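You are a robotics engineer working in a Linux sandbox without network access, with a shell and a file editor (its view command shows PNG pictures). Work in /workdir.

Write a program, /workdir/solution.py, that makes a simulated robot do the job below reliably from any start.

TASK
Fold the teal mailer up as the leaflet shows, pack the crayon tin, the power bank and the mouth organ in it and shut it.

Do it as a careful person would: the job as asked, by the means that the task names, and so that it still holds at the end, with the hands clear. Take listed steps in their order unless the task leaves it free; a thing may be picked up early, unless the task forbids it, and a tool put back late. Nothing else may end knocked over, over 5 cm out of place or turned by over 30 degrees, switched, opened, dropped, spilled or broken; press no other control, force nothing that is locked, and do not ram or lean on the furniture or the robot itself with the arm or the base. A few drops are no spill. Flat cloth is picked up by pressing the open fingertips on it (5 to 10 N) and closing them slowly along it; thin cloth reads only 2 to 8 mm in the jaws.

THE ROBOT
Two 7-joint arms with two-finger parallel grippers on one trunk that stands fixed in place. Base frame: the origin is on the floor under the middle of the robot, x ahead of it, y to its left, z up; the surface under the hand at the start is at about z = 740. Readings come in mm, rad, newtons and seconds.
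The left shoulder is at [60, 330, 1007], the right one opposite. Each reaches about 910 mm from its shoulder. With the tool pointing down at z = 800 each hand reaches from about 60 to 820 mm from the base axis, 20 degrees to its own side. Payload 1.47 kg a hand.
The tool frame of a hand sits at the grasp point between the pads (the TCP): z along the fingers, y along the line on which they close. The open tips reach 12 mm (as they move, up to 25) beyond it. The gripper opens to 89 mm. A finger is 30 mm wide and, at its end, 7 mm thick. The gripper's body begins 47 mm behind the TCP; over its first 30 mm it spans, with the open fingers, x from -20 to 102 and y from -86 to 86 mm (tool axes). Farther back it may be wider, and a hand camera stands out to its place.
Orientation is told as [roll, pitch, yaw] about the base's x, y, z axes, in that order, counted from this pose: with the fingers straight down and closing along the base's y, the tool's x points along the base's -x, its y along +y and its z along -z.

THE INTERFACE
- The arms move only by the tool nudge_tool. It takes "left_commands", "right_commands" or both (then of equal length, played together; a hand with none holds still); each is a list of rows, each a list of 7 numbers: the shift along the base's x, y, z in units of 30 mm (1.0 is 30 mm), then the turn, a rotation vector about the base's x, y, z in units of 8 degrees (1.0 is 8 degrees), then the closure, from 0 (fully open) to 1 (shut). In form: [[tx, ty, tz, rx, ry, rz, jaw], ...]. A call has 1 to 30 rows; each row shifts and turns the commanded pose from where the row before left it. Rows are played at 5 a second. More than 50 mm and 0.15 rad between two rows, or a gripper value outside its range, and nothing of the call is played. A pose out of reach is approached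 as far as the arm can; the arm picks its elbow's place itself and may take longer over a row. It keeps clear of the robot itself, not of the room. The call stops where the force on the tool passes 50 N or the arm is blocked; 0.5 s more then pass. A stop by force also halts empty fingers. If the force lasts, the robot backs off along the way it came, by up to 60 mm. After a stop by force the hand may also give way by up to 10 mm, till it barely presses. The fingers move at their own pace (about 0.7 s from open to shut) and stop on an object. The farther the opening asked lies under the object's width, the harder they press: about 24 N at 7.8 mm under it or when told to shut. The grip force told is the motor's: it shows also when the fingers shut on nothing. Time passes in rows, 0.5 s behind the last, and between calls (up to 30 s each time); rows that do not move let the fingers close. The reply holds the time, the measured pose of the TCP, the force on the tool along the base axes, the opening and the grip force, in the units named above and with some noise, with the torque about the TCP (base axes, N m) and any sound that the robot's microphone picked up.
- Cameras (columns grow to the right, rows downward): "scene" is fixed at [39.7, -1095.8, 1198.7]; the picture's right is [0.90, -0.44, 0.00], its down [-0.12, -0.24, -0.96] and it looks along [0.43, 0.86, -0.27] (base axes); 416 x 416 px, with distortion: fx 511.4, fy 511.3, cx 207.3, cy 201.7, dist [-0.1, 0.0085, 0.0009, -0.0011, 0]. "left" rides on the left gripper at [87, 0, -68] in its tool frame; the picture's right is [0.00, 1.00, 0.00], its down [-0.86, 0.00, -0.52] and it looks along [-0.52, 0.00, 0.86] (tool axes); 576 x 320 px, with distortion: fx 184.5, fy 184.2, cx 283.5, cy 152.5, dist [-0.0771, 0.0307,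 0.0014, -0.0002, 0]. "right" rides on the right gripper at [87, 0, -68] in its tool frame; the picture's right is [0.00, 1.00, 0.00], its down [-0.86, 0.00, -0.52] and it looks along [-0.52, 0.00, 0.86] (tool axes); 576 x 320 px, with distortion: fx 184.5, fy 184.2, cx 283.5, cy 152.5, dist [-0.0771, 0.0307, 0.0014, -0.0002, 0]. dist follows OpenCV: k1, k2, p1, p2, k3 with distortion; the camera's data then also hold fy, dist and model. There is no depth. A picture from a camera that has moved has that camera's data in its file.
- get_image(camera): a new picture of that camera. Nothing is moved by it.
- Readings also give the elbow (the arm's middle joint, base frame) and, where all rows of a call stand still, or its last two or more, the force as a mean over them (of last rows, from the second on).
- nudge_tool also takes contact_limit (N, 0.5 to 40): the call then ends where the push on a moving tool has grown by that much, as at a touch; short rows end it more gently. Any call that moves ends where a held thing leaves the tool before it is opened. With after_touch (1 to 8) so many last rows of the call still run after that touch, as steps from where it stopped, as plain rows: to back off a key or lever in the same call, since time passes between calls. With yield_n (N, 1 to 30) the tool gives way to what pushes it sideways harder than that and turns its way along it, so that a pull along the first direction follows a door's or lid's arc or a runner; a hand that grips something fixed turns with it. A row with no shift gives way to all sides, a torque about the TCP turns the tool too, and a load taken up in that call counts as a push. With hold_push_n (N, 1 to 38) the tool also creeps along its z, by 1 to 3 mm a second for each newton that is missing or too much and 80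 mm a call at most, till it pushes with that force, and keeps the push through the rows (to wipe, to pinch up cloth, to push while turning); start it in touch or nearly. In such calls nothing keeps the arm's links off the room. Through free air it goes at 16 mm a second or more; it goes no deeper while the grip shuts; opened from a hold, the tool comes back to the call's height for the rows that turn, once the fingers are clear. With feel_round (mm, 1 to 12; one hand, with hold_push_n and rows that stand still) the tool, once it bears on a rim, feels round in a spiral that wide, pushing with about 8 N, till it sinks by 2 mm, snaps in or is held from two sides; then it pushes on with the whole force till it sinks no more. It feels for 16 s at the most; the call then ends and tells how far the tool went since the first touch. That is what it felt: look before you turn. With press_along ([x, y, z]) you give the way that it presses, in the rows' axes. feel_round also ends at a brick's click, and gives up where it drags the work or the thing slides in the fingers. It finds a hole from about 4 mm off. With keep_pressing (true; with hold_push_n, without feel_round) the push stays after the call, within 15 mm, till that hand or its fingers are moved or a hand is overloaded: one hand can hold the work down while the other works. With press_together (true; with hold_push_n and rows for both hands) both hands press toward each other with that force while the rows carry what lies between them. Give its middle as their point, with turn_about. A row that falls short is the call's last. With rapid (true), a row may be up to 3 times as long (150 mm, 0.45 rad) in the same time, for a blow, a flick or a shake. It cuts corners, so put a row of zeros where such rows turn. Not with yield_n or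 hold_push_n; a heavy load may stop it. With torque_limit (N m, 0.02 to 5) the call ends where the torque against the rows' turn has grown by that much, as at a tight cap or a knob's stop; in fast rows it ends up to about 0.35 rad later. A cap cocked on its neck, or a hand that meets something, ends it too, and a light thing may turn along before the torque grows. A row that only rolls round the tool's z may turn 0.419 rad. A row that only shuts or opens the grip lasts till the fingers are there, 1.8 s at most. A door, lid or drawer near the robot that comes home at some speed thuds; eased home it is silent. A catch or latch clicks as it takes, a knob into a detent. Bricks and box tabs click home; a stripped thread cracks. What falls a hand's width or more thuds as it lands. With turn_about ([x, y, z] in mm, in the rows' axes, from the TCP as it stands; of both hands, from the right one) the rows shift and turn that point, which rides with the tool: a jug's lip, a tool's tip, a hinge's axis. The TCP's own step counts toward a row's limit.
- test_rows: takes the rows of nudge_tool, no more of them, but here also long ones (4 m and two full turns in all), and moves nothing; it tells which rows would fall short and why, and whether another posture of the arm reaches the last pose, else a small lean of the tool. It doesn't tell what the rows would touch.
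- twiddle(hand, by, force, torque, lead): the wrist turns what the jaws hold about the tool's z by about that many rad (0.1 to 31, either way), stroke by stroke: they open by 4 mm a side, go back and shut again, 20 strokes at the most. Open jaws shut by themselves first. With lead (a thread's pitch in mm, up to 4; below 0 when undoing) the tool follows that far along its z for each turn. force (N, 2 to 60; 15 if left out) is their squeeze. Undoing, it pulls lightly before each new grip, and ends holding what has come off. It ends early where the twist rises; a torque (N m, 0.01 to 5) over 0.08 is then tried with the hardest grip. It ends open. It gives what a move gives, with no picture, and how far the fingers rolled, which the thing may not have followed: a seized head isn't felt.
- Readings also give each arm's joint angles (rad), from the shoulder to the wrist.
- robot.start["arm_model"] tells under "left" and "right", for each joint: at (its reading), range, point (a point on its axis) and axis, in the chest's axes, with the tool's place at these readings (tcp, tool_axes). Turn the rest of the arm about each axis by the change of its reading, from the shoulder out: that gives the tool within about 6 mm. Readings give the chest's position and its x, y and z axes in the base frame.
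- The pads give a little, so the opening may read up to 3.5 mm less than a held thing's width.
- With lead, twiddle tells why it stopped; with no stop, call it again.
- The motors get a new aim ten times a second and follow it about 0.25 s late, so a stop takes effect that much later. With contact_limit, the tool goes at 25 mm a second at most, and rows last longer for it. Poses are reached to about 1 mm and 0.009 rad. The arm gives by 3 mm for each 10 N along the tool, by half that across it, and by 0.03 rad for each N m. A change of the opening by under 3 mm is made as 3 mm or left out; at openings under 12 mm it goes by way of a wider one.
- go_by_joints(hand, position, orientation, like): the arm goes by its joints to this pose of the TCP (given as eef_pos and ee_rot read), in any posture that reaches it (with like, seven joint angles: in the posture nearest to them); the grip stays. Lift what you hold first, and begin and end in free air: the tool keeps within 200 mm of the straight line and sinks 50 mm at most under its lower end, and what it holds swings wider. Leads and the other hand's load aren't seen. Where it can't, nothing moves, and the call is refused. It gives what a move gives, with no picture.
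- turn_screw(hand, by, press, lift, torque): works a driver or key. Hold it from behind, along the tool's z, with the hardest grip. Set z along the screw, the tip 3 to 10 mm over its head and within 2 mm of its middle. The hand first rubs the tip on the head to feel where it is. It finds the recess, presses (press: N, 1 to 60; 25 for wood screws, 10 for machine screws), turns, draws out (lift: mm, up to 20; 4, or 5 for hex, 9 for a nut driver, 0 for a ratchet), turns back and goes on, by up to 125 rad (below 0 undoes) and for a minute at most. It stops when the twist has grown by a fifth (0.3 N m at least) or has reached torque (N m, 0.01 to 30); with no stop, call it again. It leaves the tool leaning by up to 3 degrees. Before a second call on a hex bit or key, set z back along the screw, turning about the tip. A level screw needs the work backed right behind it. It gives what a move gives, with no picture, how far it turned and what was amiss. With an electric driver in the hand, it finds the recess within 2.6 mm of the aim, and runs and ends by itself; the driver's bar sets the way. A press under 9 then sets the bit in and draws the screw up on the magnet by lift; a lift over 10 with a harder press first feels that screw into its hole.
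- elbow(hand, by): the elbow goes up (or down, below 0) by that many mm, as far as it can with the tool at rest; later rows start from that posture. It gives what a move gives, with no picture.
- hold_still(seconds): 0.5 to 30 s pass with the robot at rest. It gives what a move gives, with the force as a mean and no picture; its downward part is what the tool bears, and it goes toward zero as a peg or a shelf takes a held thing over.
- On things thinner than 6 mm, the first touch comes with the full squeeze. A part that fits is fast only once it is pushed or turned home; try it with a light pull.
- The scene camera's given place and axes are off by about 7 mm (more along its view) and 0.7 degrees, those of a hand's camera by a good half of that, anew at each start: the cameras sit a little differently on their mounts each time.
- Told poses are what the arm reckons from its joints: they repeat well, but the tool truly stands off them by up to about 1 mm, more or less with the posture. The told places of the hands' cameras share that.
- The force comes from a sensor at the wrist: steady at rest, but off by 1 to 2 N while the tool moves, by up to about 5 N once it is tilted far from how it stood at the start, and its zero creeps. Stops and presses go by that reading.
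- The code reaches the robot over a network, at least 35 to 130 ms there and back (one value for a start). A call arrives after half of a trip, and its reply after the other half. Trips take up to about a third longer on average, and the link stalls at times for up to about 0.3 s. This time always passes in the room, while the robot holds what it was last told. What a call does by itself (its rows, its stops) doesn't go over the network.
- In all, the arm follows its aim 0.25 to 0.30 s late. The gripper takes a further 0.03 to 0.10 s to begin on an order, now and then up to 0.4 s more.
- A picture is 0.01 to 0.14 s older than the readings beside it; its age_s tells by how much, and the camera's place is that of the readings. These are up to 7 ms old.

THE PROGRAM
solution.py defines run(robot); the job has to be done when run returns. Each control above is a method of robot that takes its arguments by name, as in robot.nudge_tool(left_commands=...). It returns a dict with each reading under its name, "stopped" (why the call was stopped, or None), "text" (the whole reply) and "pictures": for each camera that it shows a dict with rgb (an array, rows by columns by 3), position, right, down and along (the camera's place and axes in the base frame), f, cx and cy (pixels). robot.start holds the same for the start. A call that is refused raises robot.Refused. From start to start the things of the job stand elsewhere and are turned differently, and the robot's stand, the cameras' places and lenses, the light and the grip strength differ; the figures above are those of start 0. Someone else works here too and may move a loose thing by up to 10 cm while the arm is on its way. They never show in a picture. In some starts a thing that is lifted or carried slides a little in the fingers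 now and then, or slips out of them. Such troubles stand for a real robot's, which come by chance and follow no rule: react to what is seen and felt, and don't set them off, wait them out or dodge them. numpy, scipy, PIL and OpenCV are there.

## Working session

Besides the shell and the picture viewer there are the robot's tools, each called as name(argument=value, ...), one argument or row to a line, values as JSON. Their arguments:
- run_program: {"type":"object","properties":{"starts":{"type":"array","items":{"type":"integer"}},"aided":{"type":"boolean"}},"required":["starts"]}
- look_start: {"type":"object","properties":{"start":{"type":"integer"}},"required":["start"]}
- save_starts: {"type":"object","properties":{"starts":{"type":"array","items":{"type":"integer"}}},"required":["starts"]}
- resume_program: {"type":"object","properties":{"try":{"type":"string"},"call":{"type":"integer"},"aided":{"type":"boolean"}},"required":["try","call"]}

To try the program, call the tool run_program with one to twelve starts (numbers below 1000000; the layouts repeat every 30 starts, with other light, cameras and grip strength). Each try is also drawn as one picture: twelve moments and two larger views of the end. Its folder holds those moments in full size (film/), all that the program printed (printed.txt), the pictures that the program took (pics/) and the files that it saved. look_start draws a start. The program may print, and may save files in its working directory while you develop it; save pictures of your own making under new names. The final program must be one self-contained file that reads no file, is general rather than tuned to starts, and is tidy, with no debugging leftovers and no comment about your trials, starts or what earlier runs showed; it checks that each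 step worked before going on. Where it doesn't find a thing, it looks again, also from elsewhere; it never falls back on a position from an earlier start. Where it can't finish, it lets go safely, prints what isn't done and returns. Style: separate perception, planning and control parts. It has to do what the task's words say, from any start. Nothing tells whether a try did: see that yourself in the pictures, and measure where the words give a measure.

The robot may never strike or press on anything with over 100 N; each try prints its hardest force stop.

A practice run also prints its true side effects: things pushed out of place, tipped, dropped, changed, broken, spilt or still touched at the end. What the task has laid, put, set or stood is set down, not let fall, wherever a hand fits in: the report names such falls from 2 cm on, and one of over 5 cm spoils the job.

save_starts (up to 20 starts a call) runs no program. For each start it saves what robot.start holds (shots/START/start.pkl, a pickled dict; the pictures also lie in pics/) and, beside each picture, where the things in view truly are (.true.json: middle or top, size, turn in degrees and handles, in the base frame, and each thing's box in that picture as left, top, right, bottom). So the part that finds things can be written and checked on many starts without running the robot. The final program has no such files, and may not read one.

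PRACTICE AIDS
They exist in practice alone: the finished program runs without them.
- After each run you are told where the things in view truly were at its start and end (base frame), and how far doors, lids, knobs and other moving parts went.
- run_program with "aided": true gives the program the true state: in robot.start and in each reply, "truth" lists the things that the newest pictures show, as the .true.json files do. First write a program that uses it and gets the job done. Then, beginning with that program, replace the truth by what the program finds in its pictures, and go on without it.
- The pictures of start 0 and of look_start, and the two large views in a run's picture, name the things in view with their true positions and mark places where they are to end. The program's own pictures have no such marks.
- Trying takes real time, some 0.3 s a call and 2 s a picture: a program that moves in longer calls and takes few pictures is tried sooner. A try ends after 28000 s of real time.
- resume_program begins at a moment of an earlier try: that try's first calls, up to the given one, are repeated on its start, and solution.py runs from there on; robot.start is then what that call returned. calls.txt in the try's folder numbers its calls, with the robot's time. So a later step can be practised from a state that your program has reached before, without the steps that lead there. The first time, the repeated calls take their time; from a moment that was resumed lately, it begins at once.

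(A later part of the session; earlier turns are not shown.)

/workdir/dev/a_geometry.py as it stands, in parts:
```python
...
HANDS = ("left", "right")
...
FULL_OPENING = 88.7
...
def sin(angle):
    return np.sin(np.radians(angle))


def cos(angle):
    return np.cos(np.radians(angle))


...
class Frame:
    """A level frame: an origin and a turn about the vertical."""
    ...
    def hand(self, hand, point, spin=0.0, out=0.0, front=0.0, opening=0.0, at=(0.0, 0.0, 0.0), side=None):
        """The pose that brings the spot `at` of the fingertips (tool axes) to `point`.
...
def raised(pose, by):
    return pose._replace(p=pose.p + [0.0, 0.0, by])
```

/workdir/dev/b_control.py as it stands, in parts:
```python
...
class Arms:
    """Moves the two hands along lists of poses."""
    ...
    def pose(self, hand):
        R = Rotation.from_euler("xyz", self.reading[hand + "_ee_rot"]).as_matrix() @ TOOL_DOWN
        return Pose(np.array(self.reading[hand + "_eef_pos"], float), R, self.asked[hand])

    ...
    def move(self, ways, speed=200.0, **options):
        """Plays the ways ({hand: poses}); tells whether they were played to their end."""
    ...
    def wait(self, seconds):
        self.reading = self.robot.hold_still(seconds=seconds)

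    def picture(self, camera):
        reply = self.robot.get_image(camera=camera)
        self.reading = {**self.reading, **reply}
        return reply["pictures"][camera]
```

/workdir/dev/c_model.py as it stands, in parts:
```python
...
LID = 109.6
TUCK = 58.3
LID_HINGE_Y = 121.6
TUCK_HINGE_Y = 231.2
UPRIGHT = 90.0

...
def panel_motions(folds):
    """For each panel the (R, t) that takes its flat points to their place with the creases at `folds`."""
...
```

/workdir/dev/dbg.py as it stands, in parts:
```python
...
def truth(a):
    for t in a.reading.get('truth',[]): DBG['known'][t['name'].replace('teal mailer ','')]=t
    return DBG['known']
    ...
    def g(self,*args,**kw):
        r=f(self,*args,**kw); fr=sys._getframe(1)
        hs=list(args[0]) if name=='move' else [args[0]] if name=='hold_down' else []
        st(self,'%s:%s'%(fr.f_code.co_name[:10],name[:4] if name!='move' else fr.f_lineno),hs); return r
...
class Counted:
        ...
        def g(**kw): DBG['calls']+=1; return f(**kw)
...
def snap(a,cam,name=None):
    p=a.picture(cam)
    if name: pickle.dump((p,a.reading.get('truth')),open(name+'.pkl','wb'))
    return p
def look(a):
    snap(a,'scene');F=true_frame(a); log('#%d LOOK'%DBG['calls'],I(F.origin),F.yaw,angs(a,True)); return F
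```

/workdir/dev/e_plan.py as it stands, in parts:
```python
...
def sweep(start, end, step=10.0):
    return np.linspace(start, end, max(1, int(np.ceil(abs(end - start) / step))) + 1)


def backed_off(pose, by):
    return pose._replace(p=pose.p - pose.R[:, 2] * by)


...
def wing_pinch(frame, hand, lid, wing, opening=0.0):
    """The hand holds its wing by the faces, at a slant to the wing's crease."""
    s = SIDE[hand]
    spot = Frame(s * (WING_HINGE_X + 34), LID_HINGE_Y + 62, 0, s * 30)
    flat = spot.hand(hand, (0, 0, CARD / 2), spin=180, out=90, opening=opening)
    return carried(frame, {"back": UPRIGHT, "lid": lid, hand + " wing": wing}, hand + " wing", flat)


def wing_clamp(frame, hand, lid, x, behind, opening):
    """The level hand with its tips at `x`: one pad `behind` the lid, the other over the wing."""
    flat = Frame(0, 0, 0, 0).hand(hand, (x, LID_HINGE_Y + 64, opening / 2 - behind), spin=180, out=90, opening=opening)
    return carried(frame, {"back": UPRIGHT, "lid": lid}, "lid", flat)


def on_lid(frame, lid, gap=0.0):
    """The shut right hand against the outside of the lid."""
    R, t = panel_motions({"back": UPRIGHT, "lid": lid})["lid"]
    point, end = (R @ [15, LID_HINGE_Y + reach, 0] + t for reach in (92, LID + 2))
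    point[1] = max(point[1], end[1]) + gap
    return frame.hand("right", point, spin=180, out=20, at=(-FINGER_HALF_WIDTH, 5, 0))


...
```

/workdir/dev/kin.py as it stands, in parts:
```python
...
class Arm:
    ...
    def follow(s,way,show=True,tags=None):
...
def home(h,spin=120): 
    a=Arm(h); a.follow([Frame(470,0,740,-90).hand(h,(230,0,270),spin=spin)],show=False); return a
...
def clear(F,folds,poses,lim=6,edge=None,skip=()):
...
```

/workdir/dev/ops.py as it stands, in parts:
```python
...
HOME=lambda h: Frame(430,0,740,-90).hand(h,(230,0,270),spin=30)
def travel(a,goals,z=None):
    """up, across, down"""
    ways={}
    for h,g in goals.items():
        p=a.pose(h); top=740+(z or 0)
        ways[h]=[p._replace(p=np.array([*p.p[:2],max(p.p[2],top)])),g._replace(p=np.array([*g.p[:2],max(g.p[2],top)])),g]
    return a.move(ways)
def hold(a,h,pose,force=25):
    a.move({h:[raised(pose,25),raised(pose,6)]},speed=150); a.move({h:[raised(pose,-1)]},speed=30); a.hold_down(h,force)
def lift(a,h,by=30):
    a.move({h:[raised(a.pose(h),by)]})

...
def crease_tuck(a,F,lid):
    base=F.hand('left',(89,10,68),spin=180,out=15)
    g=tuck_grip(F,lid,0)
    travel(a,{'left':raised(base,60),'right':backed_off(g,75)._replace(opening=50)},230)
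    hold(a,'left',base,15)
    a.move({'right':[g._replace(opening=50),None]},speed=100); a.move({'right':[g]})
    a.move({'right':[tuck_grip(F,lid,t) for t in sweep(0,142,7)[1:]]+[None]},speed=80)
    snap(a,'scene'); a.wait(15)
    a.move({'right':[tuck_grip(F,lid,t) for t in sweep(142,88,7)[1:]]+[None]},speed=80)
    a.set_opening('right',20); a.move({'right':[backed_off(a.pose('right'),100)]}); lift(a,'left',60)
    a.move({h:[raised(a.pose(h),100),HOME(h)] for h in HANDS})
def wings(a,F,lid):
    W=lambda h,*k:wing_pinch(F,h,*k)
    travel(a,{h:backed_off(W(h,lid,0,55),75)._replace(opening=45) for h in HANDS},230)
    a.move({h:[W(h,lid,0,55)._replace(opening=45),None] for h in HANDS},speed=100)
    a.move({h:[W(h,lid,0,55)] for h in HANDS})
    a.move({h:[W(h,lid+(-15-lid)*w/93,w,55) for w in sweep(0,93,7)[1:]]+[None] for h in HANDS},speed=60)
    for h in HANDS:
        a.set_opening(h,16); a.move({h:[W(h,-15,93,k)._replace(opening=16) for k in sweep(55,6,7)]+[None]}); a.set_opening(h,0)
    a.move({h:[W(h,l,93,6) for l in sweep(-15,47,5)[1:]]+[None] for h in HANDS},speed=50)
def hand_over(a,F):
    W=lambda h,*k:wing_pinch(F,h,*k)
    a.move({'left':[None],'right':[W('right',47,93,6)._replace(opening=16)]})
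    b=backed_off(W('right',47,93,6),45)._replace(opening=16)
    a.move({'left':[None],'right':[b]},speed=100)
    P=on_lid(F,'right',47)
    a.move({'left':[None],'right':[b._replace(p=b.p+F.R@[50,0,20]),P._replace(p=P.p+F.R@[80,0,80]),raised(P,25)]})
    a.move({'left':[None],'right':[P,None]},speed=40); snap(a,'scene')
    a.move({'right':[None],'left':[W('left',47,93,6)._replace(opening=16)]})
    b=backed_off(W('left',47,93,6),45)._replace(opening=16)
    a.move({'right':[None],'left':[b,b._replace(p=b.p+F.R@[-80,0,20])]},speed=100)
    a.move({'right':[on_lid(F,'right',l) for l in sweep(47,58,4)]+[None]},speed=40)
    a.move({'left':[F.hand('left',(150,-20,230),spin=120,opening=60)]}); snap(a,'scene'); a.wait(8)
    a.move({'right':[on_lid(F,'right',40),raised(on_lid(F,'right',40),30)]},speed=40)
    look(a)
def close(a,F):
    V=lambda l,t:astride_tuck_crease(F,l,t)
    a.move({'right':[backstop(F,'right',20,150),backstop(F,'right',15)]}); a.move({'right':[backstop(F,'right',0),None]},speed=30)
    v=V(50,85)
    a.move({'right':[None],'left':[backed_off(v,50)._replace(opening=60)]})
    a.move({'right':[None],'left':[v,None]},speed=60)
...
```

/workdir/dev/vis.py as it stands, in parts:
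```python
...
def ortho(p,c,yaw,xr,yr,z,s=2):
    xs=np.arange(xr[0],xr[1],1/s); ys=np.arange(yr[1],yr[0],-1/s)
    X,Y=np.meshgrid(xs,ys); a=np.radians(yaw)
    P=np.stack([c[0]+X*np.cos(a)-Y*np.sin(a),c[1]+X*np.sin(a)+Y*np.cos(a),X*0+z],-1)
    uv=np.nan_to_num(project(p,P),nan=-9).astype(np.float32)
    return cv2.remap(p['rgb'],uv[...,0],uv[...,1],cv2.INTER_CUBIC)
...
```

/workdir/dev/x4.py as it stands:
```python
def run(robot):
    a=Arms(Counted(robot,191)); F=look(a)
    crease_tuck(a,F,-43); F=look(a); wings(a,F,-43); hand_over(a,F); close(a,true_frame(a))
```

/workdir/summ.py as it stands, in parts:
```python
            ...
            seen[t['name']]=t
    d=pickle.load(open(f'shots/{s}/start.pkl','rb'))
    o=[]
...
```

```bash
cd /workdir && python3 - <<'E'
s=open('dev/e_plan.py').read()
s=s[:s.index('def on_lid')]+'''def wall_hold(frame):
    """The shut left hand on top of the left wall, leaning out of the lid's way."""
    return frame.hand("left", (90.5, -10, BOX_HEIGHT), spin=180, out=48, at=(0, 5, 0))


def lid_tongs(frame, lid, reach, tuck=None):
    """The upright right hand: its rear finger on the lid and, if `tuck` is given, its front finger on the tuck flap."""
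    motions = panel_motions({"back": UPRIGHT, "lid": lid, "tuck": tuck or 0.0})
    rear, end = (motions["lid"][0] @ [0, LID_HINGE_Y + r, 0] + motions["lid"][1] for r in (reach, LID + 2))
    rear[1] = max(rear[1], end[1])
    opening = FULL_OPENING
    if tuck:
        crease, tip = (motions["tuck"][0] @ [0, TUCK_HINGE_Y + r, 0] + motions["tuck"][1] for r in (0, TUCK))
        opening = rear[1] - np.interp(rear[2], [tip[2], crease[2]], [tip[1], crease[1]])
    return frame.hand("right", rear - [0, opening / 2, 0], spin=270, opening=opening)
'''
open('dev/e_plan.py','w').write(s)
s=open('dev/c_model.py').read().replace("UPRIGHT = 90.0","BOX_HEIGHT = 68.0\nUPRIGHT = 90.0"); open('dev/c_model.py','w').write(s)
s=open('dev/ops.py').read()
s=s[:s.index('def wings')].replace("base=F.hand('left',(89,10,68),spin=180,out=15)","base=wall_hold(F)").replace("hold(a,'left',base,15)","hold(a,'left',base,10)")+'''
def wings(a,F,lid):
    W=lambda h,*k:wing_pinch(F,h,lid,*k); C=lambda h,*k:wing_clamp(F,h,lid,*k)
    both=lambda f,**k:a.move({h:f(h) for h in HANDS},**k)
    travel(a,{h:backed_off(W(h,0,50),70) for h in HANDS},200)
    both(lambda h:[W(h,0,50),None],speed=100); both(lambda h:[W(h,0)])
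    both(lambda h:[W(h,w) for w in sweep(0,93,7)[1:]]+[None],speed=100); a.wait(5)
    both(lambda h:[W(h,w) for w in sweep(93,56,7)[1:]]+[None],speed=100); both(lambda h:[W(h,56,20)])
    both(lambda h:[backed_off(W(h,56,20),50),C(h,160,8,38),C(h,130,8,38)]); snap(a,'scene')
    both(lambda h:[C(h,95,8,38),C(h,75,1,31),C(h,50,0,30),None],speed=50)
    both(lambda h:[C(h,50,0,15),None,None],speed=30); snap(a,'scene'); a.wait(12)
    both(lambda h:[C(h,50,2,32),C(h,85,4,34),C(h,150,4,34)],speed=60)
    both(lambda h:[raised(a.pose(h),100),HOME(h)])
def close(a,F,lid):
    T=lambda *k:lid_tongs(F,*k)
    base=wall_hold(F); g=T(lid,92); g=g._replace(p=g.p+F.R@[0,14,0])
    travel(a,{'left':raised(base,60),'right':raised(g,80)},230)
    hold(a,'left',base,10)
    a.move({'right':[g]},speed=100)
    a.move({'right':[T(l,np.interp(l,[10,50],[92,62])) for l in sweep(lid,50,8)]+[None]},speed=60); snap(a,'right'); snap(a,'scene')
    for k in((52,60,95),(55,56,112),(61,50,112),(68,42,108)):
        a.move({'right':[T(*k),None,None]},speed=30); snap(a,'right')
    a.move({'right':[T(68,42),None,None]},speed=30); a.move({'right':[T(80,42),T(88,42),None]},speed=30); snap(a,'right')
    a.wait(3)
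    P=lambda z:F.hand('right',(0,-35,z),spin=270)
    a.move({'right':[raised(a.pose('right'),50)]}); snap(a,'right'); a.move({'right':[P(120),None,None,P(90)]})
    for z in(72,68,65,62): a.move({'right':[P(z),None]},speed=30)
    a.wait(10); a.move({'right':[P(140)]},speed=50); lift(a,'left',60); look(a); a.move({h:[HOME(h)] for h in HANDS}); a.wait(20); look(a)
'''
open('dev/ops.py','w').write(s)
open('dev/x4.py','w').write('''def run(robot):
    a=Arms(Counted(robot,191)); F=look(a)
    crease_tuck(a,F,-43); F=look(a); wings(a,F,-43); F=look(a); close(a,F,truth(a)['lid']['now'])
''')
E
cat > /tmp/k5.py <<'E'
exec(open('/workdir/dev/kin.py').read())
f={'back':90,'front':90,**{s+' '+e:90 for s in HANDS for e in('front ear','back ear','outer','top','inner')}}
fw={**f,'left wing':95,'right wing':95}
F=Frame(480,0,740,-90)
S_=[(-43,92),(0,92),(30,77),(50,62),(52,60,95),(55,56,112),(61,50,112),(68,42,108),(68,42),(88,42)]
home('right',120).follow([lid_tongs(F,*k) for k in S_]); home('left',120).follow([wall_hold(F)])
for k in S_: print(k,round(lid_tongs(F,*k).opening),clear(F,{**fw,'lid':k[0],'tuck':k[2] if len(k)>2 else 85 if k[0]<60 else 95},{'left':wall_hold(F),'right':lid_tongs(F,*k)},skip=('left top','left outer')))
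E
python3 /tmp/k5.py; ./mk dev/ops.py dev/x4.py
```

```text
r 0 [40, 31, -8, 89, 5, 61, 120] margin 55 minJ6 61 err 0 wrist [504, -38, 1132]
r 1 [43, 17, -6, 104, 2, 58, 126] margin 49 minJ6 58 err 0 wrist [432, -44, 1158]
r 2 [44, 14, -5, 114, 1, 53, 129] margin 46 minJ6 53 err 0 wrist [396, -48, 1133]
r 3 [44, 15, -4, 117, 1, 48, 130] margin 45 minJ6 48 err 0 wrist [387, -48, 1107]
r 4 [44, 16, -4, 114, 2, 50, 128] margin 47 minJ6 50 err 0 wrist [400, -47, 1112]
r 5 [43, 17, -4, 113, 2, 50, 128] margin 47 minJ6 50 err 0 wrist [405, -47, 1109]
r 6 [43, 18, -4, 114, 2, 48, 128] margin 47 minJ6 48 err 0 wrist [405, -47, 1100]
r 7 [43, 19, -4, 114, 2, 47, 128] margin 47 minJ6 47 err 0 wrist [405, -47, 1090]
r 8 [43, 18, -3, 117, 1, 45, 129] margin 46 minJ6 45 err 0 wrist [395, -48, 1083]
r 9 [43, 19, -3, 118, 1, 43, 129] margin 46 minJ6 43 err 0 wrist [391, -48, 1069]
l 0 [21, 13, -9, 134, 74, 51, -47] margin 45 minJ6 47 err 0 wrist [418, 252, 1034]
(-43, 92) 89 l:finger/left front ear 6; l:finger/left inner 2; r:finger/lid 1; r:finger/tuck 1; r:housing/tuck 1
(0, 92) 89 l:finger/left front ear 6; l:finger/left inner 2; r:finger/lid 0; r:finger/tuck 0
(30, 77) 89 l:finger/left front ear 6; l:finger/left wing 3; l:finger/left inner 2; r:finger/lid 0
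(50, 62) 89 l:finger/left front ear 6; l:finger/left wing 3; l:finger/left inner 2; r:finger/lid 1
(52, 60, 95) 61 l:finger/left front ear 6; l:finger/left wing 2; l:finger/left inner 2; r:finger/lid 0; r:finger/tuck 0
(55, 56, 112) 53 l:finger/left front ear 6; l:finger/left wing 2; l:finger/left inner 2; r:finger/lid -0; r:finger/tuck 1
(61, 50, 112) 58 l:finger/lid 4; l:finger/left front ear 6; l:finger/left wing 2; l:finger/left inner 2; r:finger/lid 1; r:finger/tuck 0
(68, 42, 108) 66 l:finger/lid 3; l:finger/left front ear 6; l:finger/left wing 1; l:finger/left inner 2; r:finger/lid 1; r:finger/tuck 0
(68, 42) 89 l:finger/lid 3; l:finger/left front ear 6; l:finger/left wing 1; l:finger/left inner 2; r:finger/lid 1
(88, 42) 89 l:finger/lid 4; l:finger/left front ear 6; l:finger/left wing 4; l:finger/left inner 2; r:finger/lid 0
```

```bash
cd /workdir && python3 - <<'E'
s=open('dev/e_plan.py').read()
s=s.replace("(90.5, -10, BOX_HEIGHT), spin=180, out=48","(91, -10, BOX_HEIGHT), spin=180, out=55")
s=s.replace("def lid_tongs(frame, lid, reach, tuck=None):","def lid_tongs(frame, lid, reach, tuck=None, opening=FULL_OPENING):").replace("    opening = FULL_OPENING\n    if tuck:","    if tuck:")
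open('dev/e_plan.py','w').write(s)
s=open('dev/ops.py').read()
s=s.replace("g=T(lid,92);","g=T(lid,100);").replace("np.interp(l,[10,50],[92,62])","np.interp(l,[-40,0,50],[100,92,62])")
s=s.replace("""    for k in((52,60,95),(55,56,112),(61,50,112),(68,42,108)):
        a.move({'right':[T(*k),None,None]},speed=30); snap(a,'right')
    a.move({'right':[T(68,42),None,None]},speed=30);""","""    for k in((50,62,None,80),(50,62,None,70),(51,61,98),(53,58,112)):
        a.move({'right':[T(*k)._replace(opening=a.asked['right']),None,T(*k),None]},speed=30); snap(a,'right')
    for k in((57,54,114),(62,49,113),(68,42,108)):
        a.move({'right':[T(*k),None]},speed=30); snap(a,'right')
    a.move({'right':[T(68,42,None,78),T(68,42),None]},speed=30);""")
open('dev/ops.py','w').write(s)
E
./mk dev/ops.py dev/x4.py
```

```text
(no output)
```

resume_program(
  try="028_start14",
  call=191,
  aided=true,
)

```text
start 14: the program ran to its end; ended at 636 s after 76 calls; force stops 0; side effects: none; picture: runs/031_start14/film.png
truly, at the start (base frame, mm): teal mailer middle [439.0, 1.0, 741.0], turned -110.0 degrees; crayon tin middle [649.0, -248.0, 748.0], turned -6.0 degrees; teal mailer inside top [443.0, 0.0, 743.0], turned -110.0 degrees; power bank middle [496.0, -311.0, 748.0], turned 132.0 degrees; mouth organ middle [455.0, 364.0, 749.0], turned 91.0 degrees; teal mailer left outer wall middle [483.0, 119.0, 741.0], turned to -0.0 degrees (shut 90.0, open 0.0); teal mailer left front ear middle [397.0, 139.0, 741.0], turned to -0.0 degrees (shut 90.0, open 0.0); teal mailer left wall top middle [495.0, 153.0, 741.0], turned to 0.0 degrees (shut 90.0, open 0.0); teal mailer left inner wall middle [507.0, 186.0, 741.0], turned to 0.0 degrees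 (shut 90.0, open 0.0); teal mailer left back ear middle [561.0, 79.0, 741.0], turned to 0.0 degrees (shut 90.0, open 0.0); teal mailer front wall middle [356.0, 32.0, 741.0], turned to 0.0 degrees (shut 90.0, open 0.0); teal mailer back wall middle [523.0, -30.0, 741.0], turned to -0.0 degrees (shut 90.0, open 0.0); teal mailer left lid wing middle [641.0, 39.0, 741.0], turned to 0.0 degrees (shut 90.0, open 0.0); teal mailer right wall top middle [383.0, -151.0, 741.0], turned to 0.0 degrees (shut 90.0, open 0.0); teal mailer right inner wall middle [371.0, -184.0, 741.0], turned to 0.0 degrees (shut 90.0, open 0.0); teal mailer right back ear middle [481.0, -137.0, 741.0], turned to 0.0 degrees (shut 90.0, open 0.0)
truly, at the end (base frame, mm): teal mailer middle [480.0, 1.0, 741.0], turned -88.0 degrees; crayon tin middle [486.0, 2.0, 751.0], turned 2.0 degrees; teal mailer inside top [484.0, 1.0, 743.0], turned -88.0 degrees; power bank middle [486.0, 2.0, 767.0], turned -178.0 degrees; mouth organ middle [485.0, 1.0, 784.0], turned 92.0 degrees; teal mailer left lid wing middle [474.0, 81.0, 815.0], turned to 95.5 degrees (shut 90.0, open 0.0); teal mailer left wall top middle [477.0, 91.0, 806.0], turned to 92.9 degrees (shut 90.0, open 0.0); teal mailer right lid wing middle [479.0, -79.0, 815.0], turned to 95.2 degrees (shut 90.0, open 0.0); teal mailer right wall top middle [483.0, -89.0, 806.0], turned to 92.7 degrees (shut 90.0, open 0.0); teal mailer tuck flap middle [415.0, -1.0, 874.0], turned to 13.0 degrees (shut 90.0, open 0.0); teal mailer left outer wall middle [477.0, 95.0, 774.0], turned to 89.6 degrees (shut 90.0, open 0.0); teal mailer right outer wall middle [483.0, -92.0, 774.0], turned to 89.6 degrees (shut 90.0, open 0.0); teal mailer left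 inner wall middle [477.0, 87.0, 774.0], turned to 86.4 degrees (shut 90.0, open 0.0); teal mailer right inner wall middle [483.0, -85.0, 774.0], turned to 86.6 degrees (shut 90.0, open 0.0); teal mailer lid middle [489.0, 1.0, 836.0], turned to 57.4 degrees (shut 90.0, open 0.0); teal mailer front wall middle [423.0, -1.0, 774.0], turned to 89.4 degrees (shut 90.0, open 0.0)
truly, parts that move: teal mailer left outer wall turns from 90 (shut) to 0 (open) degrees: -0 at the start, -0 to 90.1 on the way, 89.6 at the end; teal mailer left front ear turns from 90 (shut) to 0 (open) degrees: -0 at the start, -0 to -0 on the way, -0 at the end; teal mailer left wall top turns from 90 (shut) to 0 (open) degrees: 0 at the start, 0 to 92.9 on the way, 92.9 at the end; teal mailer left inner wall turns from 90 (shut) to 0 (open) degrees: 0 at the start, 0 to 86.4 on the way, 86.4 at the end; teal mailer left back ear turns from 90 (shut) to 0 (open) degrees: 0 at the start, 0 to 0 on the way, 0 at the end; teal mailer front wall turns from 90 (shut) to 0 (open) degrees: 0 at the start, 0 to 91.2 on the way, 89.4 at the end; teal mailer back wall turns from 90 (shut) to 0 (open) degrees: -0 at the start, -0 to 91.2 on the way, 90.6 at the end; teal mailer left lid wing turns from 90 (shut) to 0 (open) degrees: 0 at the start, 0 to 161.7 on the way, 95.5 at the end
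```

```bash
cd /workdir && ./lg
```

```text
#192 LOOK 479,2,740 -89.0 fW=90 LiW=86 LoW=90 LWt=93 Lid=-44 RiW=86 RoW=90 RWt=93
#194 456s travel:461 l(-87,-11,132) r(140,160,179) F(1,-1,-1) o50 M(0,0,1)y0 t0 bW=90
#195 457s hold:463 l(-88,-10,79) 
#196 458s hold:463 l(-88,-10,71) F(0,-1,3) 
#197 460s hold:hold l(-88,-10,71) F(0,-2,10) 
#198 461s crease_tuc:583 r(65,161,178) F(1,-2,-1) o50 
#199 462s crease_tuc:583 r(63,160,178) o3 
#200 467s crease_tuc:584 r(62,88,141) F(-1,-2,1) o3 Lid=-41 RWg=-25 Tk=141
#202 483s crease_tuc:wait 
#203 486s crease_tuc:586 r(63,102,176) F(-2,-1,-1) o3 M(1,0,1)y0 t0 Lid=-44 RWg=-12 Tk=89
#204 486s set_openin:169 r(64,101,177) F(1,-1,-1) o20 Tk=85
#205 488s crease_tuc:587 r(163,101,177) F(1,-1,-1) o20 
#206 489s lift:465 l(-89,-9,133) 
#208 496s crease_tuc:588 l(-228,-46,269) r(233,-53,270) 
#209 LOOK 479,1,740 -89.0 bW=90 fW=90 LiW=86 LoW=90 LWt=93 Lid=-44 RiW=86 RWg=-12 RoW=90 RWt=93 Tk=85
#210 501s travel:461 l(-176,123,138) o50 r(175,123,137) o50 M(0,0,1)y0 t0 
#211 502s <lambda>:592 l(-116,99,112) o50 r(117,98,111) o50 
#212 504s <lambda>:592 l(-116,99,112) o3 r(115,99,112) o3 RWg=-1
#213 510s <lambda>:592 l(-80,74,135) o3 r(80,74,135) F(1,2,3) o3 M(-1,-2,2)y0 t0 LWg=93 RWg=93
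#214 515s wings:wait M(-1,-2,1)y-1 t0 
#215 517s <lambda>:592 l(-102,79,132) F(-3,0,2) o3 r(100,78,131) F(2,1,3) o3 M(-2,-2,1)y-1 t0 LWg=57 RWg=55
#216 518s <lambda>:592 l(-101,78,130) o20 r(102,78,131) o20 LWg=53 RWg=53
#217 522s <lambda>:592 l(-131,93,120) o38 r(130,93,120) F(2,-1,-1) o38 
#219 525s <lambda>:592 l(-50,90,122) o30 r(50,90,122) F(2,-1,-0) o31 M(-1,-1,1)y0 t0 LWg=140 RWg=138
#220 527s <lambda>:592 l(-49,96,118) o14 r(50,96,118) o14 M(0,-1,1)y0 t0 LWg=162 RWg=159
#222 539s wings:wait 
#223 542s <lambda>:592 l(-150,91,121) o34 r(150,92,121) o34 M(0,0,1)y1 t0 LWg=97 RWg=96
#224 547s <lambda>:592 l(-230,-45,272) r(230,-53,270) 
#225 LOOK 479,1,740 -88.0 bW=90 fW=90 LiW=86 LWg=97 LoW=90 LWt=93 Lid=-45 RiW=86 RWg=96 RoW=90 RWt=93 Tk=85
#227 555s travel:461 l(-88,-10,130) r(0,104,218) o89 M(0,0,1)y0 t0 
#228 557s hold:463 l(-88,-10,78) 
#229 558s hold:463 l(-88,-10,72) 
#230 559s hold:hold l(-88,-10,71) F(0,-1,9) 
#231 561s close:607 r(0,106,136) o89 
#232 566s close:608 r(0,-35,109) F(-1,1,2) o89 Lid=46
#235 568s close:610 r(1,-29,107) F(-1,3,1) o80 
#237 570s close:610 r(0,-25,107) F(0,3,1) o68 Lid=48 Tk=87
#239 572s close:610 r(-1,-19,106) F(1,1,2) o58 Tk=100
#241 574s close:610 r(-1,-14,103) F(-2,2,2) o50 M(0,-1,1)y-1 t0 Tk=116
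#243 575s close:612 r(0,-16,99) F(-1,-1,5) o53 Lid=53 Tk=114
#245 576s close:612 r(0,-14,92) F(-1,-1,6) o58 Lid=58 Tk=117
#247 578s close:612 r(0,-16,82) F(0,-1,5) o68 Lid=67 Tk=110
#249 580s close:613 r(1,-25,84) F(0,2,3) o89 Lid=63 Tk=85
#250 581s close:613 r(0,-28,72) F(1,2,7) o89 Lid=81 Tk=75
#252 585s close:wait 
#253 587s close:616 r(0,-31,118) o89 Lid=48
#255 588s close:616 r(0,-34,90) M(0,1,1)y0 t0 Lid=76 Tk=84
#256 590s close:617 r(-1,-35,74) F(-1,-1,5) Lid=85 Tk=66
#257 591s close:617 r(-1,-35,72) F(2,-6,14) Tk=54
#258 592s close:617 r(-1,-34,71) F(4,-7,22) Lid=88 Tk=29
#259 593s close:617 r(-1,-33,68) F(4,-6,32) Lid=91 Tk=-2
#260 604s close:wait Tk=-15
#261 606s close:618 r(3,-39,123) Lid=60 Tk=13
#262 607s lift:465 l(-88,-10,132) 
#263 LOOK 480,1,740 -88.0 bW=91 fW=89 LiW=86 LWg=96 LoW=90 LWt=93 Lid=60 RiW=87 RWg=95 RoW=90 RWt=93 Tk=13
#265 615s close:618 l(-232,-42,269) r(230,-60,270) M(0,0,1)y0 t0 Lid=57
#266 635s close:wait 
#267 LOOK 480,1,740 -88.0 bW=91 fW=89 LiW=86 LWg=96 LoW=90 LWt=93 Lid=57 RiW=87 RWg=95 RoW=90 RWt=93 Tk=13
```

```bash
cd /workdir && python3 - <<'E'
s=open('dev/ops.py').read()
i=s.index("    a.move({'right':[T(68,42,None,78)")
s=s[:i]+'''    o=a.asked['right']
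    P=lambda y,z:F.hand('right',(0,y-o/2,z),spin=270,opening=o)
    a.move({'right':[P(6,80),P(-8,78),P(-30,74),None]},speed=30); snap(a,'right')
    for z in(70,68,66,64): a.move({'right':[P(-32,z),None]},speed=30)
    a.wait(10); a.move({'right':[P(-32,140)]},speed=50); lift(a,'left',60); look(a); a.move({h:[HOME(h)] for h in HANDS}); a.wait(30); look(a)
'''
open('dev/ops.py','w').write(s)
E
./mk dev/ops.py dev/x4.py
```

```text
(no output)
```

resume_program(
  try="028_start14",
  call=191,
  aided=true,
)

```text
start 14: the program ran to its end; ended at 637 s after 71 calls; force stops 0; side effects: none; picture: runs/032_start14/film.png
truly, at the start (base frame, mm): teal mailer middle [439.0, 1.0, 741.0], turned -110.0 degrees; crayon tin middle [649.0, -248.0, 748.0], turned -6.0 degrees; teal mailer inside top [443.0, 0.0, 743.0], turned -110.0 degrees; power bank middle [496.0, -311.0, 748.0], turned 132.0 degrees; mouth organ middle [455.0, 364.0, 749.0], turned 91.0 degrees; teal mailer left outer wall middle [483.0, 119.0, 741.0], turned to -0.0 degrees (shut 90.0, open 0.0); teal mailer left front ear middle [397.0, 139.0, 741.0], turned to -0.0 degrees (shut 90.0, open 0.0); teal mailer left wall top middle [495.0, 153.0, 741.0], turned to 0.0 degrees (shut 90.0, open 0.0); teal mailer left inner wall middle [507.0, 186.0, 741.0], turned to 0.0 degrees (shut 90.0, open 0.0); teal mailer left back ear middle [561.0, 79.0, 741.0], turned to 0.0 degrees (shut 90.0, open 0.0); teal mailer front wall middle [356.0, 32.0, 741.0], turned to 0.0 degrees (shut 90.0, open 0.0); teal mailer back wall middle [523.0, -30.0, 741.0], turned to -0.0 degrees (shut 90.0, open 0.0); teal mailer left lid wing middle [641.0, 39.0, 741.0], turned to 0.0 degrees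 (shut 90.0, open 0.0); teal mailer right wall top middle [383.0, -151.0, 741.0], turned to 0.0 degrees (shut 90.0, open 0.0); teal mailer right inner wall middle [371.0, -184.0, 741.0], turned to 0.0 degrees (shut 90.0, open 0.0); teal mailer right back ear middle [481.0, -137.0, 741.0], turned to 0.0 degrees (shut 90.0, open 0.0)
truly, at the end (base frame, mm): teal mailer middle [478.0, 0.0, 741.0], turned -89.0 degrees; crayon tin middle [484.0, 1.0, 751.0], turned 1.0 degrees; teal mailer inside top [482.0, 0.0, 743.0], turned -89.0 degrees; power bank middle [484.0, 2.0, 767.0], turned -179.0 degrees; mouth organ middle [483.0, 0.0, 784.0], turned 91.0 degrees; teal mailer left wall top middle [476.0, 90.0, 806.0], turned to 92.9 degrees (shut 90.0, open 0.0); teal mailer right wall top middle [479.0, -90.0, 806.0], turned to 92.9 degrees (shut 90.0, open 0.0); teal mailer left outer wall middle [476.0, 94.0, 774.0], turned to 89.6 degrees (shut 90.0, open 0.0); teal mailer left lid wing middle [477.0, 80.0, 780.0], turned to 94.5 degrees (shut 90.0, open 0.0); teal mailer right outer wall middle [479.0, -93.0, 774.0], turned to 89.6 degrees (shut 90.0, open 0.0); teal mailer left inner wall middle [476.0, 87.0, 774.0], turned to 86.5 degrees (shut 90.0, open 0.0); teal mailer right lid wing middle [480.0, -80.0, 780.0], turned to 94.4 degrees (shut 90.0, open 0.0); teal mailer right inner wall middle [479.0, -86.0, 774.0], turned to 86.5 degrees (shut 90.0, open 0.0); teal mailer lid middle [478.0, 0.0, 804.0], turned to 91.0 degrees (shut 90.0, open 0.0); teal mailer front wall middle [421.0, -1.0, 774.0], turned to 89.2 degrees (shut 90.0, open 0.0); teal mailer tuck flap middle [424.0, -1.0, 773.0], turned to 88.6 degrees (shut 90.0, open 0.0)
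truly, parts that move: teal mailer left outer wall turns from 90 (shut) to 0 (open) degrees: -0 at the start, -0 to 90.4 on the way, 89.6 at the end; teal mailer left front ear turns from 90 (shut) to 0 (open) degrees: -0 at the start, -0 to -0 on the way, -0 at the end; teal mailer left wall top turns from 90 (shut) to 0 (open) degrees: 0 at the start, 0 to 92.9 on the way, 92.9 at the end; teal mailer left inner wall turns from 90 (shut) to 0 (open) degrees: 0 at the start, 0 to 86.5 on the way, 86.5 at the end; teal mailer left back ear turns from 90 (shut) to 0 (open) degrees: 0 at the start, 0 to 0 on the way, 0 at the end; teal mailer front wall turns from 90 (shut) to 0 (open) degrees: 0 at the start, 0 to 90.2 on the way, 89.2 at the end; teal mailer back wall turns from 90 (shut) to 0 (open) degrees: -0 at the start, -0 to 91.2 on the way, 91.2 at the end; teal mailer left lid wing turns from 90 (shut) to 0 (open) degrees: 0 at the start, 0 to 160.6 on the way, 94.5 at the end
```

```bash
cd /workdir && ./lg | tail -22
```

```text
#230 559s hold:hold l(-88,-10,71) F(0,-1,10) 
#231 560s close:607 r(0,107,136) o89 
#232 566s close:608 r(-1,-34,109) F(-1,1,2) o89 Lid=46
#235 568s close:610 r(1,-29,107) F(0,2,1) o80 
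#237 570s close:610 r(0,-25,107) F(0,2,1) o69 Lid=48
#239 572s close:610 r(0,-19,107) F(0,2,2) o58 M(1,0,1)y0 t0 Tk=100
#241 574s close:610 r(0,-15,102) F(-1,0,2) o47 LWg=94 Lid=51 RWg=94 Tk=118
#243 576s close:612 r(0,-15,99) F(1,-1,6) o53 Tk=114
#245 577s close:612 r(0,-15,91) F(-1,0,5) o60 Lid=58
#247 578s close:612 r(0,-14,84) F(0,0,5) o68 Lid=64 Tk=111
#249 580s close:615 r(1,-26,80) o67 Lid=75 Tk=102 STOP stopped in row 3 (right hand): the held thing left the tool; the comma
#251 582s close:616 r(-1,-64,70) F(0,1,2) o67 Lid=88 Tk=92
#252 583s close:616 r(0,-65,69) F(-1,1,3) o67 
#253 584s close:616 r(0,-66,65) F(-2,0,3) o66 Lid=91 Tk=88
#254 585s close:616 r(1,-65,64) F(-1,0,3) o66 
#255 596s close:wait 
#256 598s close:617 r(0,-65,139) o66 
#257 599s lift:465 l(-88,-11,132) 
#258 LOOK 478,0,740 -89.0 bW=91 fW=89 LiW=86 LWg=94 LoW=90 LWt=93 Lid=91 RiW=86 RWg=94 RoW=90 RWt=93 Tk=89
#260 607s close:617 l(-232,-44,270) r(229,-53,272) M(0,0,1)y0 t0 
#261 637s close:wait 
#262 LOOK 478,0,740 -89.0 bW=91 fW=89 LiW=86 LWg=94 LoW=90 LWt=93 Lid=91 RiW=86 RWg=94 RoW=90 RWt=93 Tk=89
```

```bash
cd /workdir && cp dev/ops.py dev/old/ops_closed.py
cat dev/vis.py; python3 - <<'E'
import json,glob,numpy as np
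for s in range(30):
    T={}
    for f in glob.glob(f'shots/{s}/pics/*.true.json'):
        d=json.load(open(f)); d=d if isinstance(d,list) else d.get('things',d)
        for t in d: T[t['name']]=t
    m=T.get('teal mailer'); 
    if s==0: print(list(T)); print(m); print(T.get('leaflet'))
    def g(n):
        t=T.get(n); return '%4.0f,%4.0f y%4.0f'%(t['centre'][0],t['centre'][1],t['yaw']) if t else '-'*15
    if m:
        a=np.radians(m['yaw']); p=np.array(m['centre'][:2])+55*np.array([-np.sin(a),np.cos(a)])
    print(s,g('teal mailer'),m and m['centre'][2],m and m['size'],'piv',p.round(),'| L',g('leaflet'),'|',g('crayon tin'),'|',g('power bank'),'|',g('mouth organ'),[n for n in T if not n.startswith('teal') and n not in('leaflet','crayon tin','power bank','mouth organ')], {tuple(T[n]['size']) for n in('crayon tin','power bank','mouth organ') if n in T}-{(88,50,16),(90,45,16),(100,27,18)})
E
```

```text
import numpy as np, cv2, pickle
def project(p,P):
    d=np.asarray(P,float)-p['position']
    z=d@p['along']; zz=np.where(z>1e-3,z,np.nan)
    x=d@p['right']/zz; y=d@p['down']/zz
    k1,k2,p1,p2,k3=p['dist']; r2=x*x+y*y
    g=1+k1*r2+k2*r2*r2+k3*r2**3
    u=x*g+2*p1*x*y+p2*(r2+2*x*x); v=y*g+p1*(r2+2*y*y)+2*p2*x*y
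    return np.stack([p['f']*u+p['cx'],p['fy']*v+p['cy']],-1)
def ortho(p,c,yaw,xr,yr,z,s=2):
    xs=np.arange(xr[0],xr[1],1/s); ys=np.arange(yr[1],yr[0],-1/s)
    X,Y=np.meshgrid(xs,ys); a=np.radians(yaw)
    P=np.stack([c[0]+X*np.cos(a)-Y*np.sin(a),c[1]+X*np.sin(a)+Y*np.cos(a),X*0+z],-1)
    uv=np.nan_to_num(project(p,P),nan=-9).astype(np.float32)
    return cv2.remap(p['rgb'],uv[...,0],uv[...,1],cv2.INTER_CUBIC)
def grid(im,xr,yr,s,st=20):
    im=im.copy()
    for x in range(int(np.ceil(xr[0]/st))*st,xr[1],st):
        u=int((x-xr[0])*s); cv2.line(im,(u,0),(u,8),(255,255,0),1); cv2.putText(im,str(x),(u-12,20),0,0.35,(255,255,255),1)
        for y in range(int(np.ceil(yr[0]/st))*st,yr[1],st):
            v=int((yr[1]-y)*s); im[v-1:v+1,u-1:u+1]=(255,0,0)
    for y in range(int(np.ceil(yr[0]/st))*st,yr[1],st):
        v=int((yr[1]-y)*s); cv2.putText(im,str(y),(2,v+4),0,0.35,(255,255,255),1)
    return im
['teal mailer', 'crayon tin', 'teal mailer inside', 'power bank', 'mouth organ', 'teal mailer front wall', 'teal mailer right front ear', 'teal mailer left front ear', 'teal mailer right inner wall', 'teal mailer right wall top', 'teal mailer right outer wall', 'teal mailer right back ear', 'teal mailer left outer wall', 'teal mailer right lid wing', 'teal mailer left wall top', 'teal mailer left inner wall']
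{'name': 'teal mailer', 'centre': [599.0, 22.0, 741.0], 'size': [186.0, 113.0, 3.0], 'yaw': -152.0, 'tilt': 0, 'foot_top_z': [740.0, 743.0], 'box': [135, 94, 245, 195]}
None
0  599,  22 y-152 741.0 [186.0, 113.0, 3.0] piv [625. -27.] | L --------------- |  447,-236 y 126 |  559,-299 y 149 |  431, 405 y -43 [] set()
1  479, 129 y -97 741.0 [186.0, 113.0, 3.0] piv [534. 122.] | L --------------- |  709,-127 y  65 |  460,-234 y -20 |  650, 516 y-149 [] set()
2  640, -35 y 111 741.0 [186.0, 113.0, 3.0] piv [589. -55.] | L --------------- |  538,-392 y 100 |  680,-411 y 155 |  484, 223 y -56 [] set()
3  634,  69 y  13 741.0 [186.0, 113.0, 3.0] piv [622. 123.] | L --------------- |  682,-239 y -38 |  510,-274 y  24 |  666, 435 y-123 [] set()
4  621, 156 y 131 741.0 [186.0, 113.0, 3.0] piv [579. 120.] | L --------------- |  519,-175 y  90 |  687,-139 y-166 |  498, 389 y 162 [] set()
5  550, -43 y-135 741.0 [186.0, 113.0, 3.0] piv [589. -82.] | L --------------- |  573,-383 y 143 |  755,-415 y-143 |  526, 326 y -96 [] set()
6  588, -32 y-126 741.0 [186.0, 113.0, 3.0] piv [632. -64.] | L --------------- |  549,-298 y-174 |  730,-323 y -40 |  657, 334 y 179 [] set()
7  488,  22 y-105 741.0 [186.0, 113.0, 3.0] piv [541.   8.] | L --------------- |  477,-272 y  69 |  699,-169 y  31 |  441, 339 y  16 [] set()
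8  536, -16 y-131 741.0 [186.0, 113.0, 3.0] piv [578. -52.] | L --------------- |  537,-350 y  24 |  727,-355 y   1 |  554, 231 y -11 [] set()
9  701, -32 y  96 741.0 [186.0, 113.0, 3.0] piv [646. -38.] | L --------------- |  690,-369 y  28 |  544,-265 y  19 |  611, 270 y 118 [] set()
10  519, -25 y  25 741.0 [186.0, 113.0, 3.0] piv [496.  25.] | L --------------- |  394,-383 y-173 |  371,-290 y -32 |  649, 321 y  53 [] set()
11  619,  21 y  80 741.0 [186.0, 113.0, 3.0] piv [565.  31.] | L --------------- |  493,-262 y -75 |  754,-283 y  89 |  525, 309 y -25 [] set()
12  516,  -5 y -75 741.0 [186.0, 113.0, 3.0] piv [569.   9.] | L --------------- |  766,-210 y -77 |  523,-434 y  74 |  598, 261 y-108 [] set()
13  459,  22 y -81 741.0 [186.0, 113.0, 3.0] piv [513.  31.] | L --------------- |  473,-393 y -20 |  652,-267 y 139 |  427, 323 y-115 [] set()
14  439,   1 y-110 741.0 [186.0, 113.0, 3.0] piv [491. -18.] | L --------------- |  649,-248 y  -6 |  496,-311 y 132 |  455, 364 y  91 [] set()
15  560, -72 y-106 741.0 [186.0, 113.0, 3.0] piv [613. -87.] | L --------------- |  608,-358 y 140 |  727,-434 y-177 |  636, 232 y-166 [] set()
16  460,  11 y -77 741.0 [186.0, 113.0, 3.0] piv [514.  23.] | L --------------- |  631,-170 y-167 |  702,-378 y 169 |  679, 264 y 156 [] set()
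17  538,  63 y-108 741.0 [186.0, 113.0, 3.0] piv [590.  46.] | L --------------- |  577,-290 y-106 |  745,-145 y 112 |  567, 403 y  11 [] set()
18  522,  54 y  51 741.0 [186.0, 113.0, 3.0] piv [479.  89.] | L --------------- |  403,-375 y  23 |  726, -67 y -52 |  488, 400 y  19 [] set()
19  430,  -1 y-116 741.0 [186.0, 113.0, 3.0] piv [479. -25.] | L --------------- |  458,-287 y 120 |  343,-317 y 124 |  457, 365 y-127 [] set()
20  533,  94 y -82 741.0 [186.0, 113.0, 3.0] piv [587. 102.] | L --------------- |  688,-192 y 161 |  609,-330 y  28 |  494, 421 y -55 [] set()
21  590,  89 y 135 741.0 [186.0, 113.0, 3.0] piv [551.  50.] | L --------------- |  707,-203 y -62 |  566,-420 y 113 |  654, 371 y 129 [] set()
22  562, -19 y -76 741.0 [186.0, 113.0, 3.0] piv [615.  -6.] | L --------------- |  576,-363 y-116 |  728,-293 y 149 |  713, 315 y-168 [] set()
23  498, -10 y  -4 741.0 [186.0, 113.0, 3.0] piv [502.  45.] | L --------------- |  390,-357 y 164 |  739,-293 y 126 |  436, 319 y 158 [] set()
24  583, 202 y-169 741.0 [186.0, 113.0, 3.0] piv [593. 148.] | L --------------- |  655,-151 y 100 |  474,-118 y -47 |  573, 419 y -88 [] set()
25  516, -37 y -97 741.0 [186.0, 113.0, 3.0] piv [571. -44.] | L --------------- |  599,-361 y  49 |  464,-464 y-175 |  406, 204 y 115 [] set()
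26  556, -14 y-101 741.0 [186.0, 113.0, 3.0] piv [610. -24.] | L --------------- |  425,-314 y-145 |  687,-254 y -42 |  708, 304 y  52 [] set()
27  585, 169 y 110 741.0 [186.0, 113.0, 3.0] piv [533. 150.] | L --------------- |  468,-192 y 111 |  678,-239 y-152 |  517, 419 y  17 [] set()
28  555, -18 y-107 741.0 [186.0, 113.0, 3.0] piv [608. -34.] | L --------------- |  496,-401 y-107 |  715,-314 y -71 |  483, 302 y 119 [] set()
29  581,-155 y 149 741.0 [186.0, 113.0, 3.0] piv [ 553. -202.] | L --------------- |  408,-481 y-127 |  687,-375 y  54 |  439, 176 y-179 [] set()
```

```bash
cd /workdir && cat > /tmp/o1.py <<'E'
import sys; sys.path.insert(0,'dev')
from vis import *
ims=[]
for s in (0,3,9,10,19,22,24,29):
    S=pickle.load(open(f'shots/{s}/start.pkl','rb'))
    for c in('scene','right'):
        im=ortho(S['pictures'][c],(0,0),-90,(-650,650),(200,1100),740,0.3)
        for x in range(300,1100,100): 
            v=int((1100-x)*0.3); cv2.line(im,(0,v),(10,v),(255,255,0),1); cv2.putText(im,str(x),(12,v+4),0,0.3,(255,255,0),1)
        cv2.putText(im,str(s),(340,20),0,0.6,(255,0,0),2); ims.append(im)
cv2.imwrite('z.png',np.vstack([np.hstack(ims[i:i+4]) for i in range(0,16,4)])[...,::-1])
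E
python3 /tmp/o1.py
```

```text
(no output)
```

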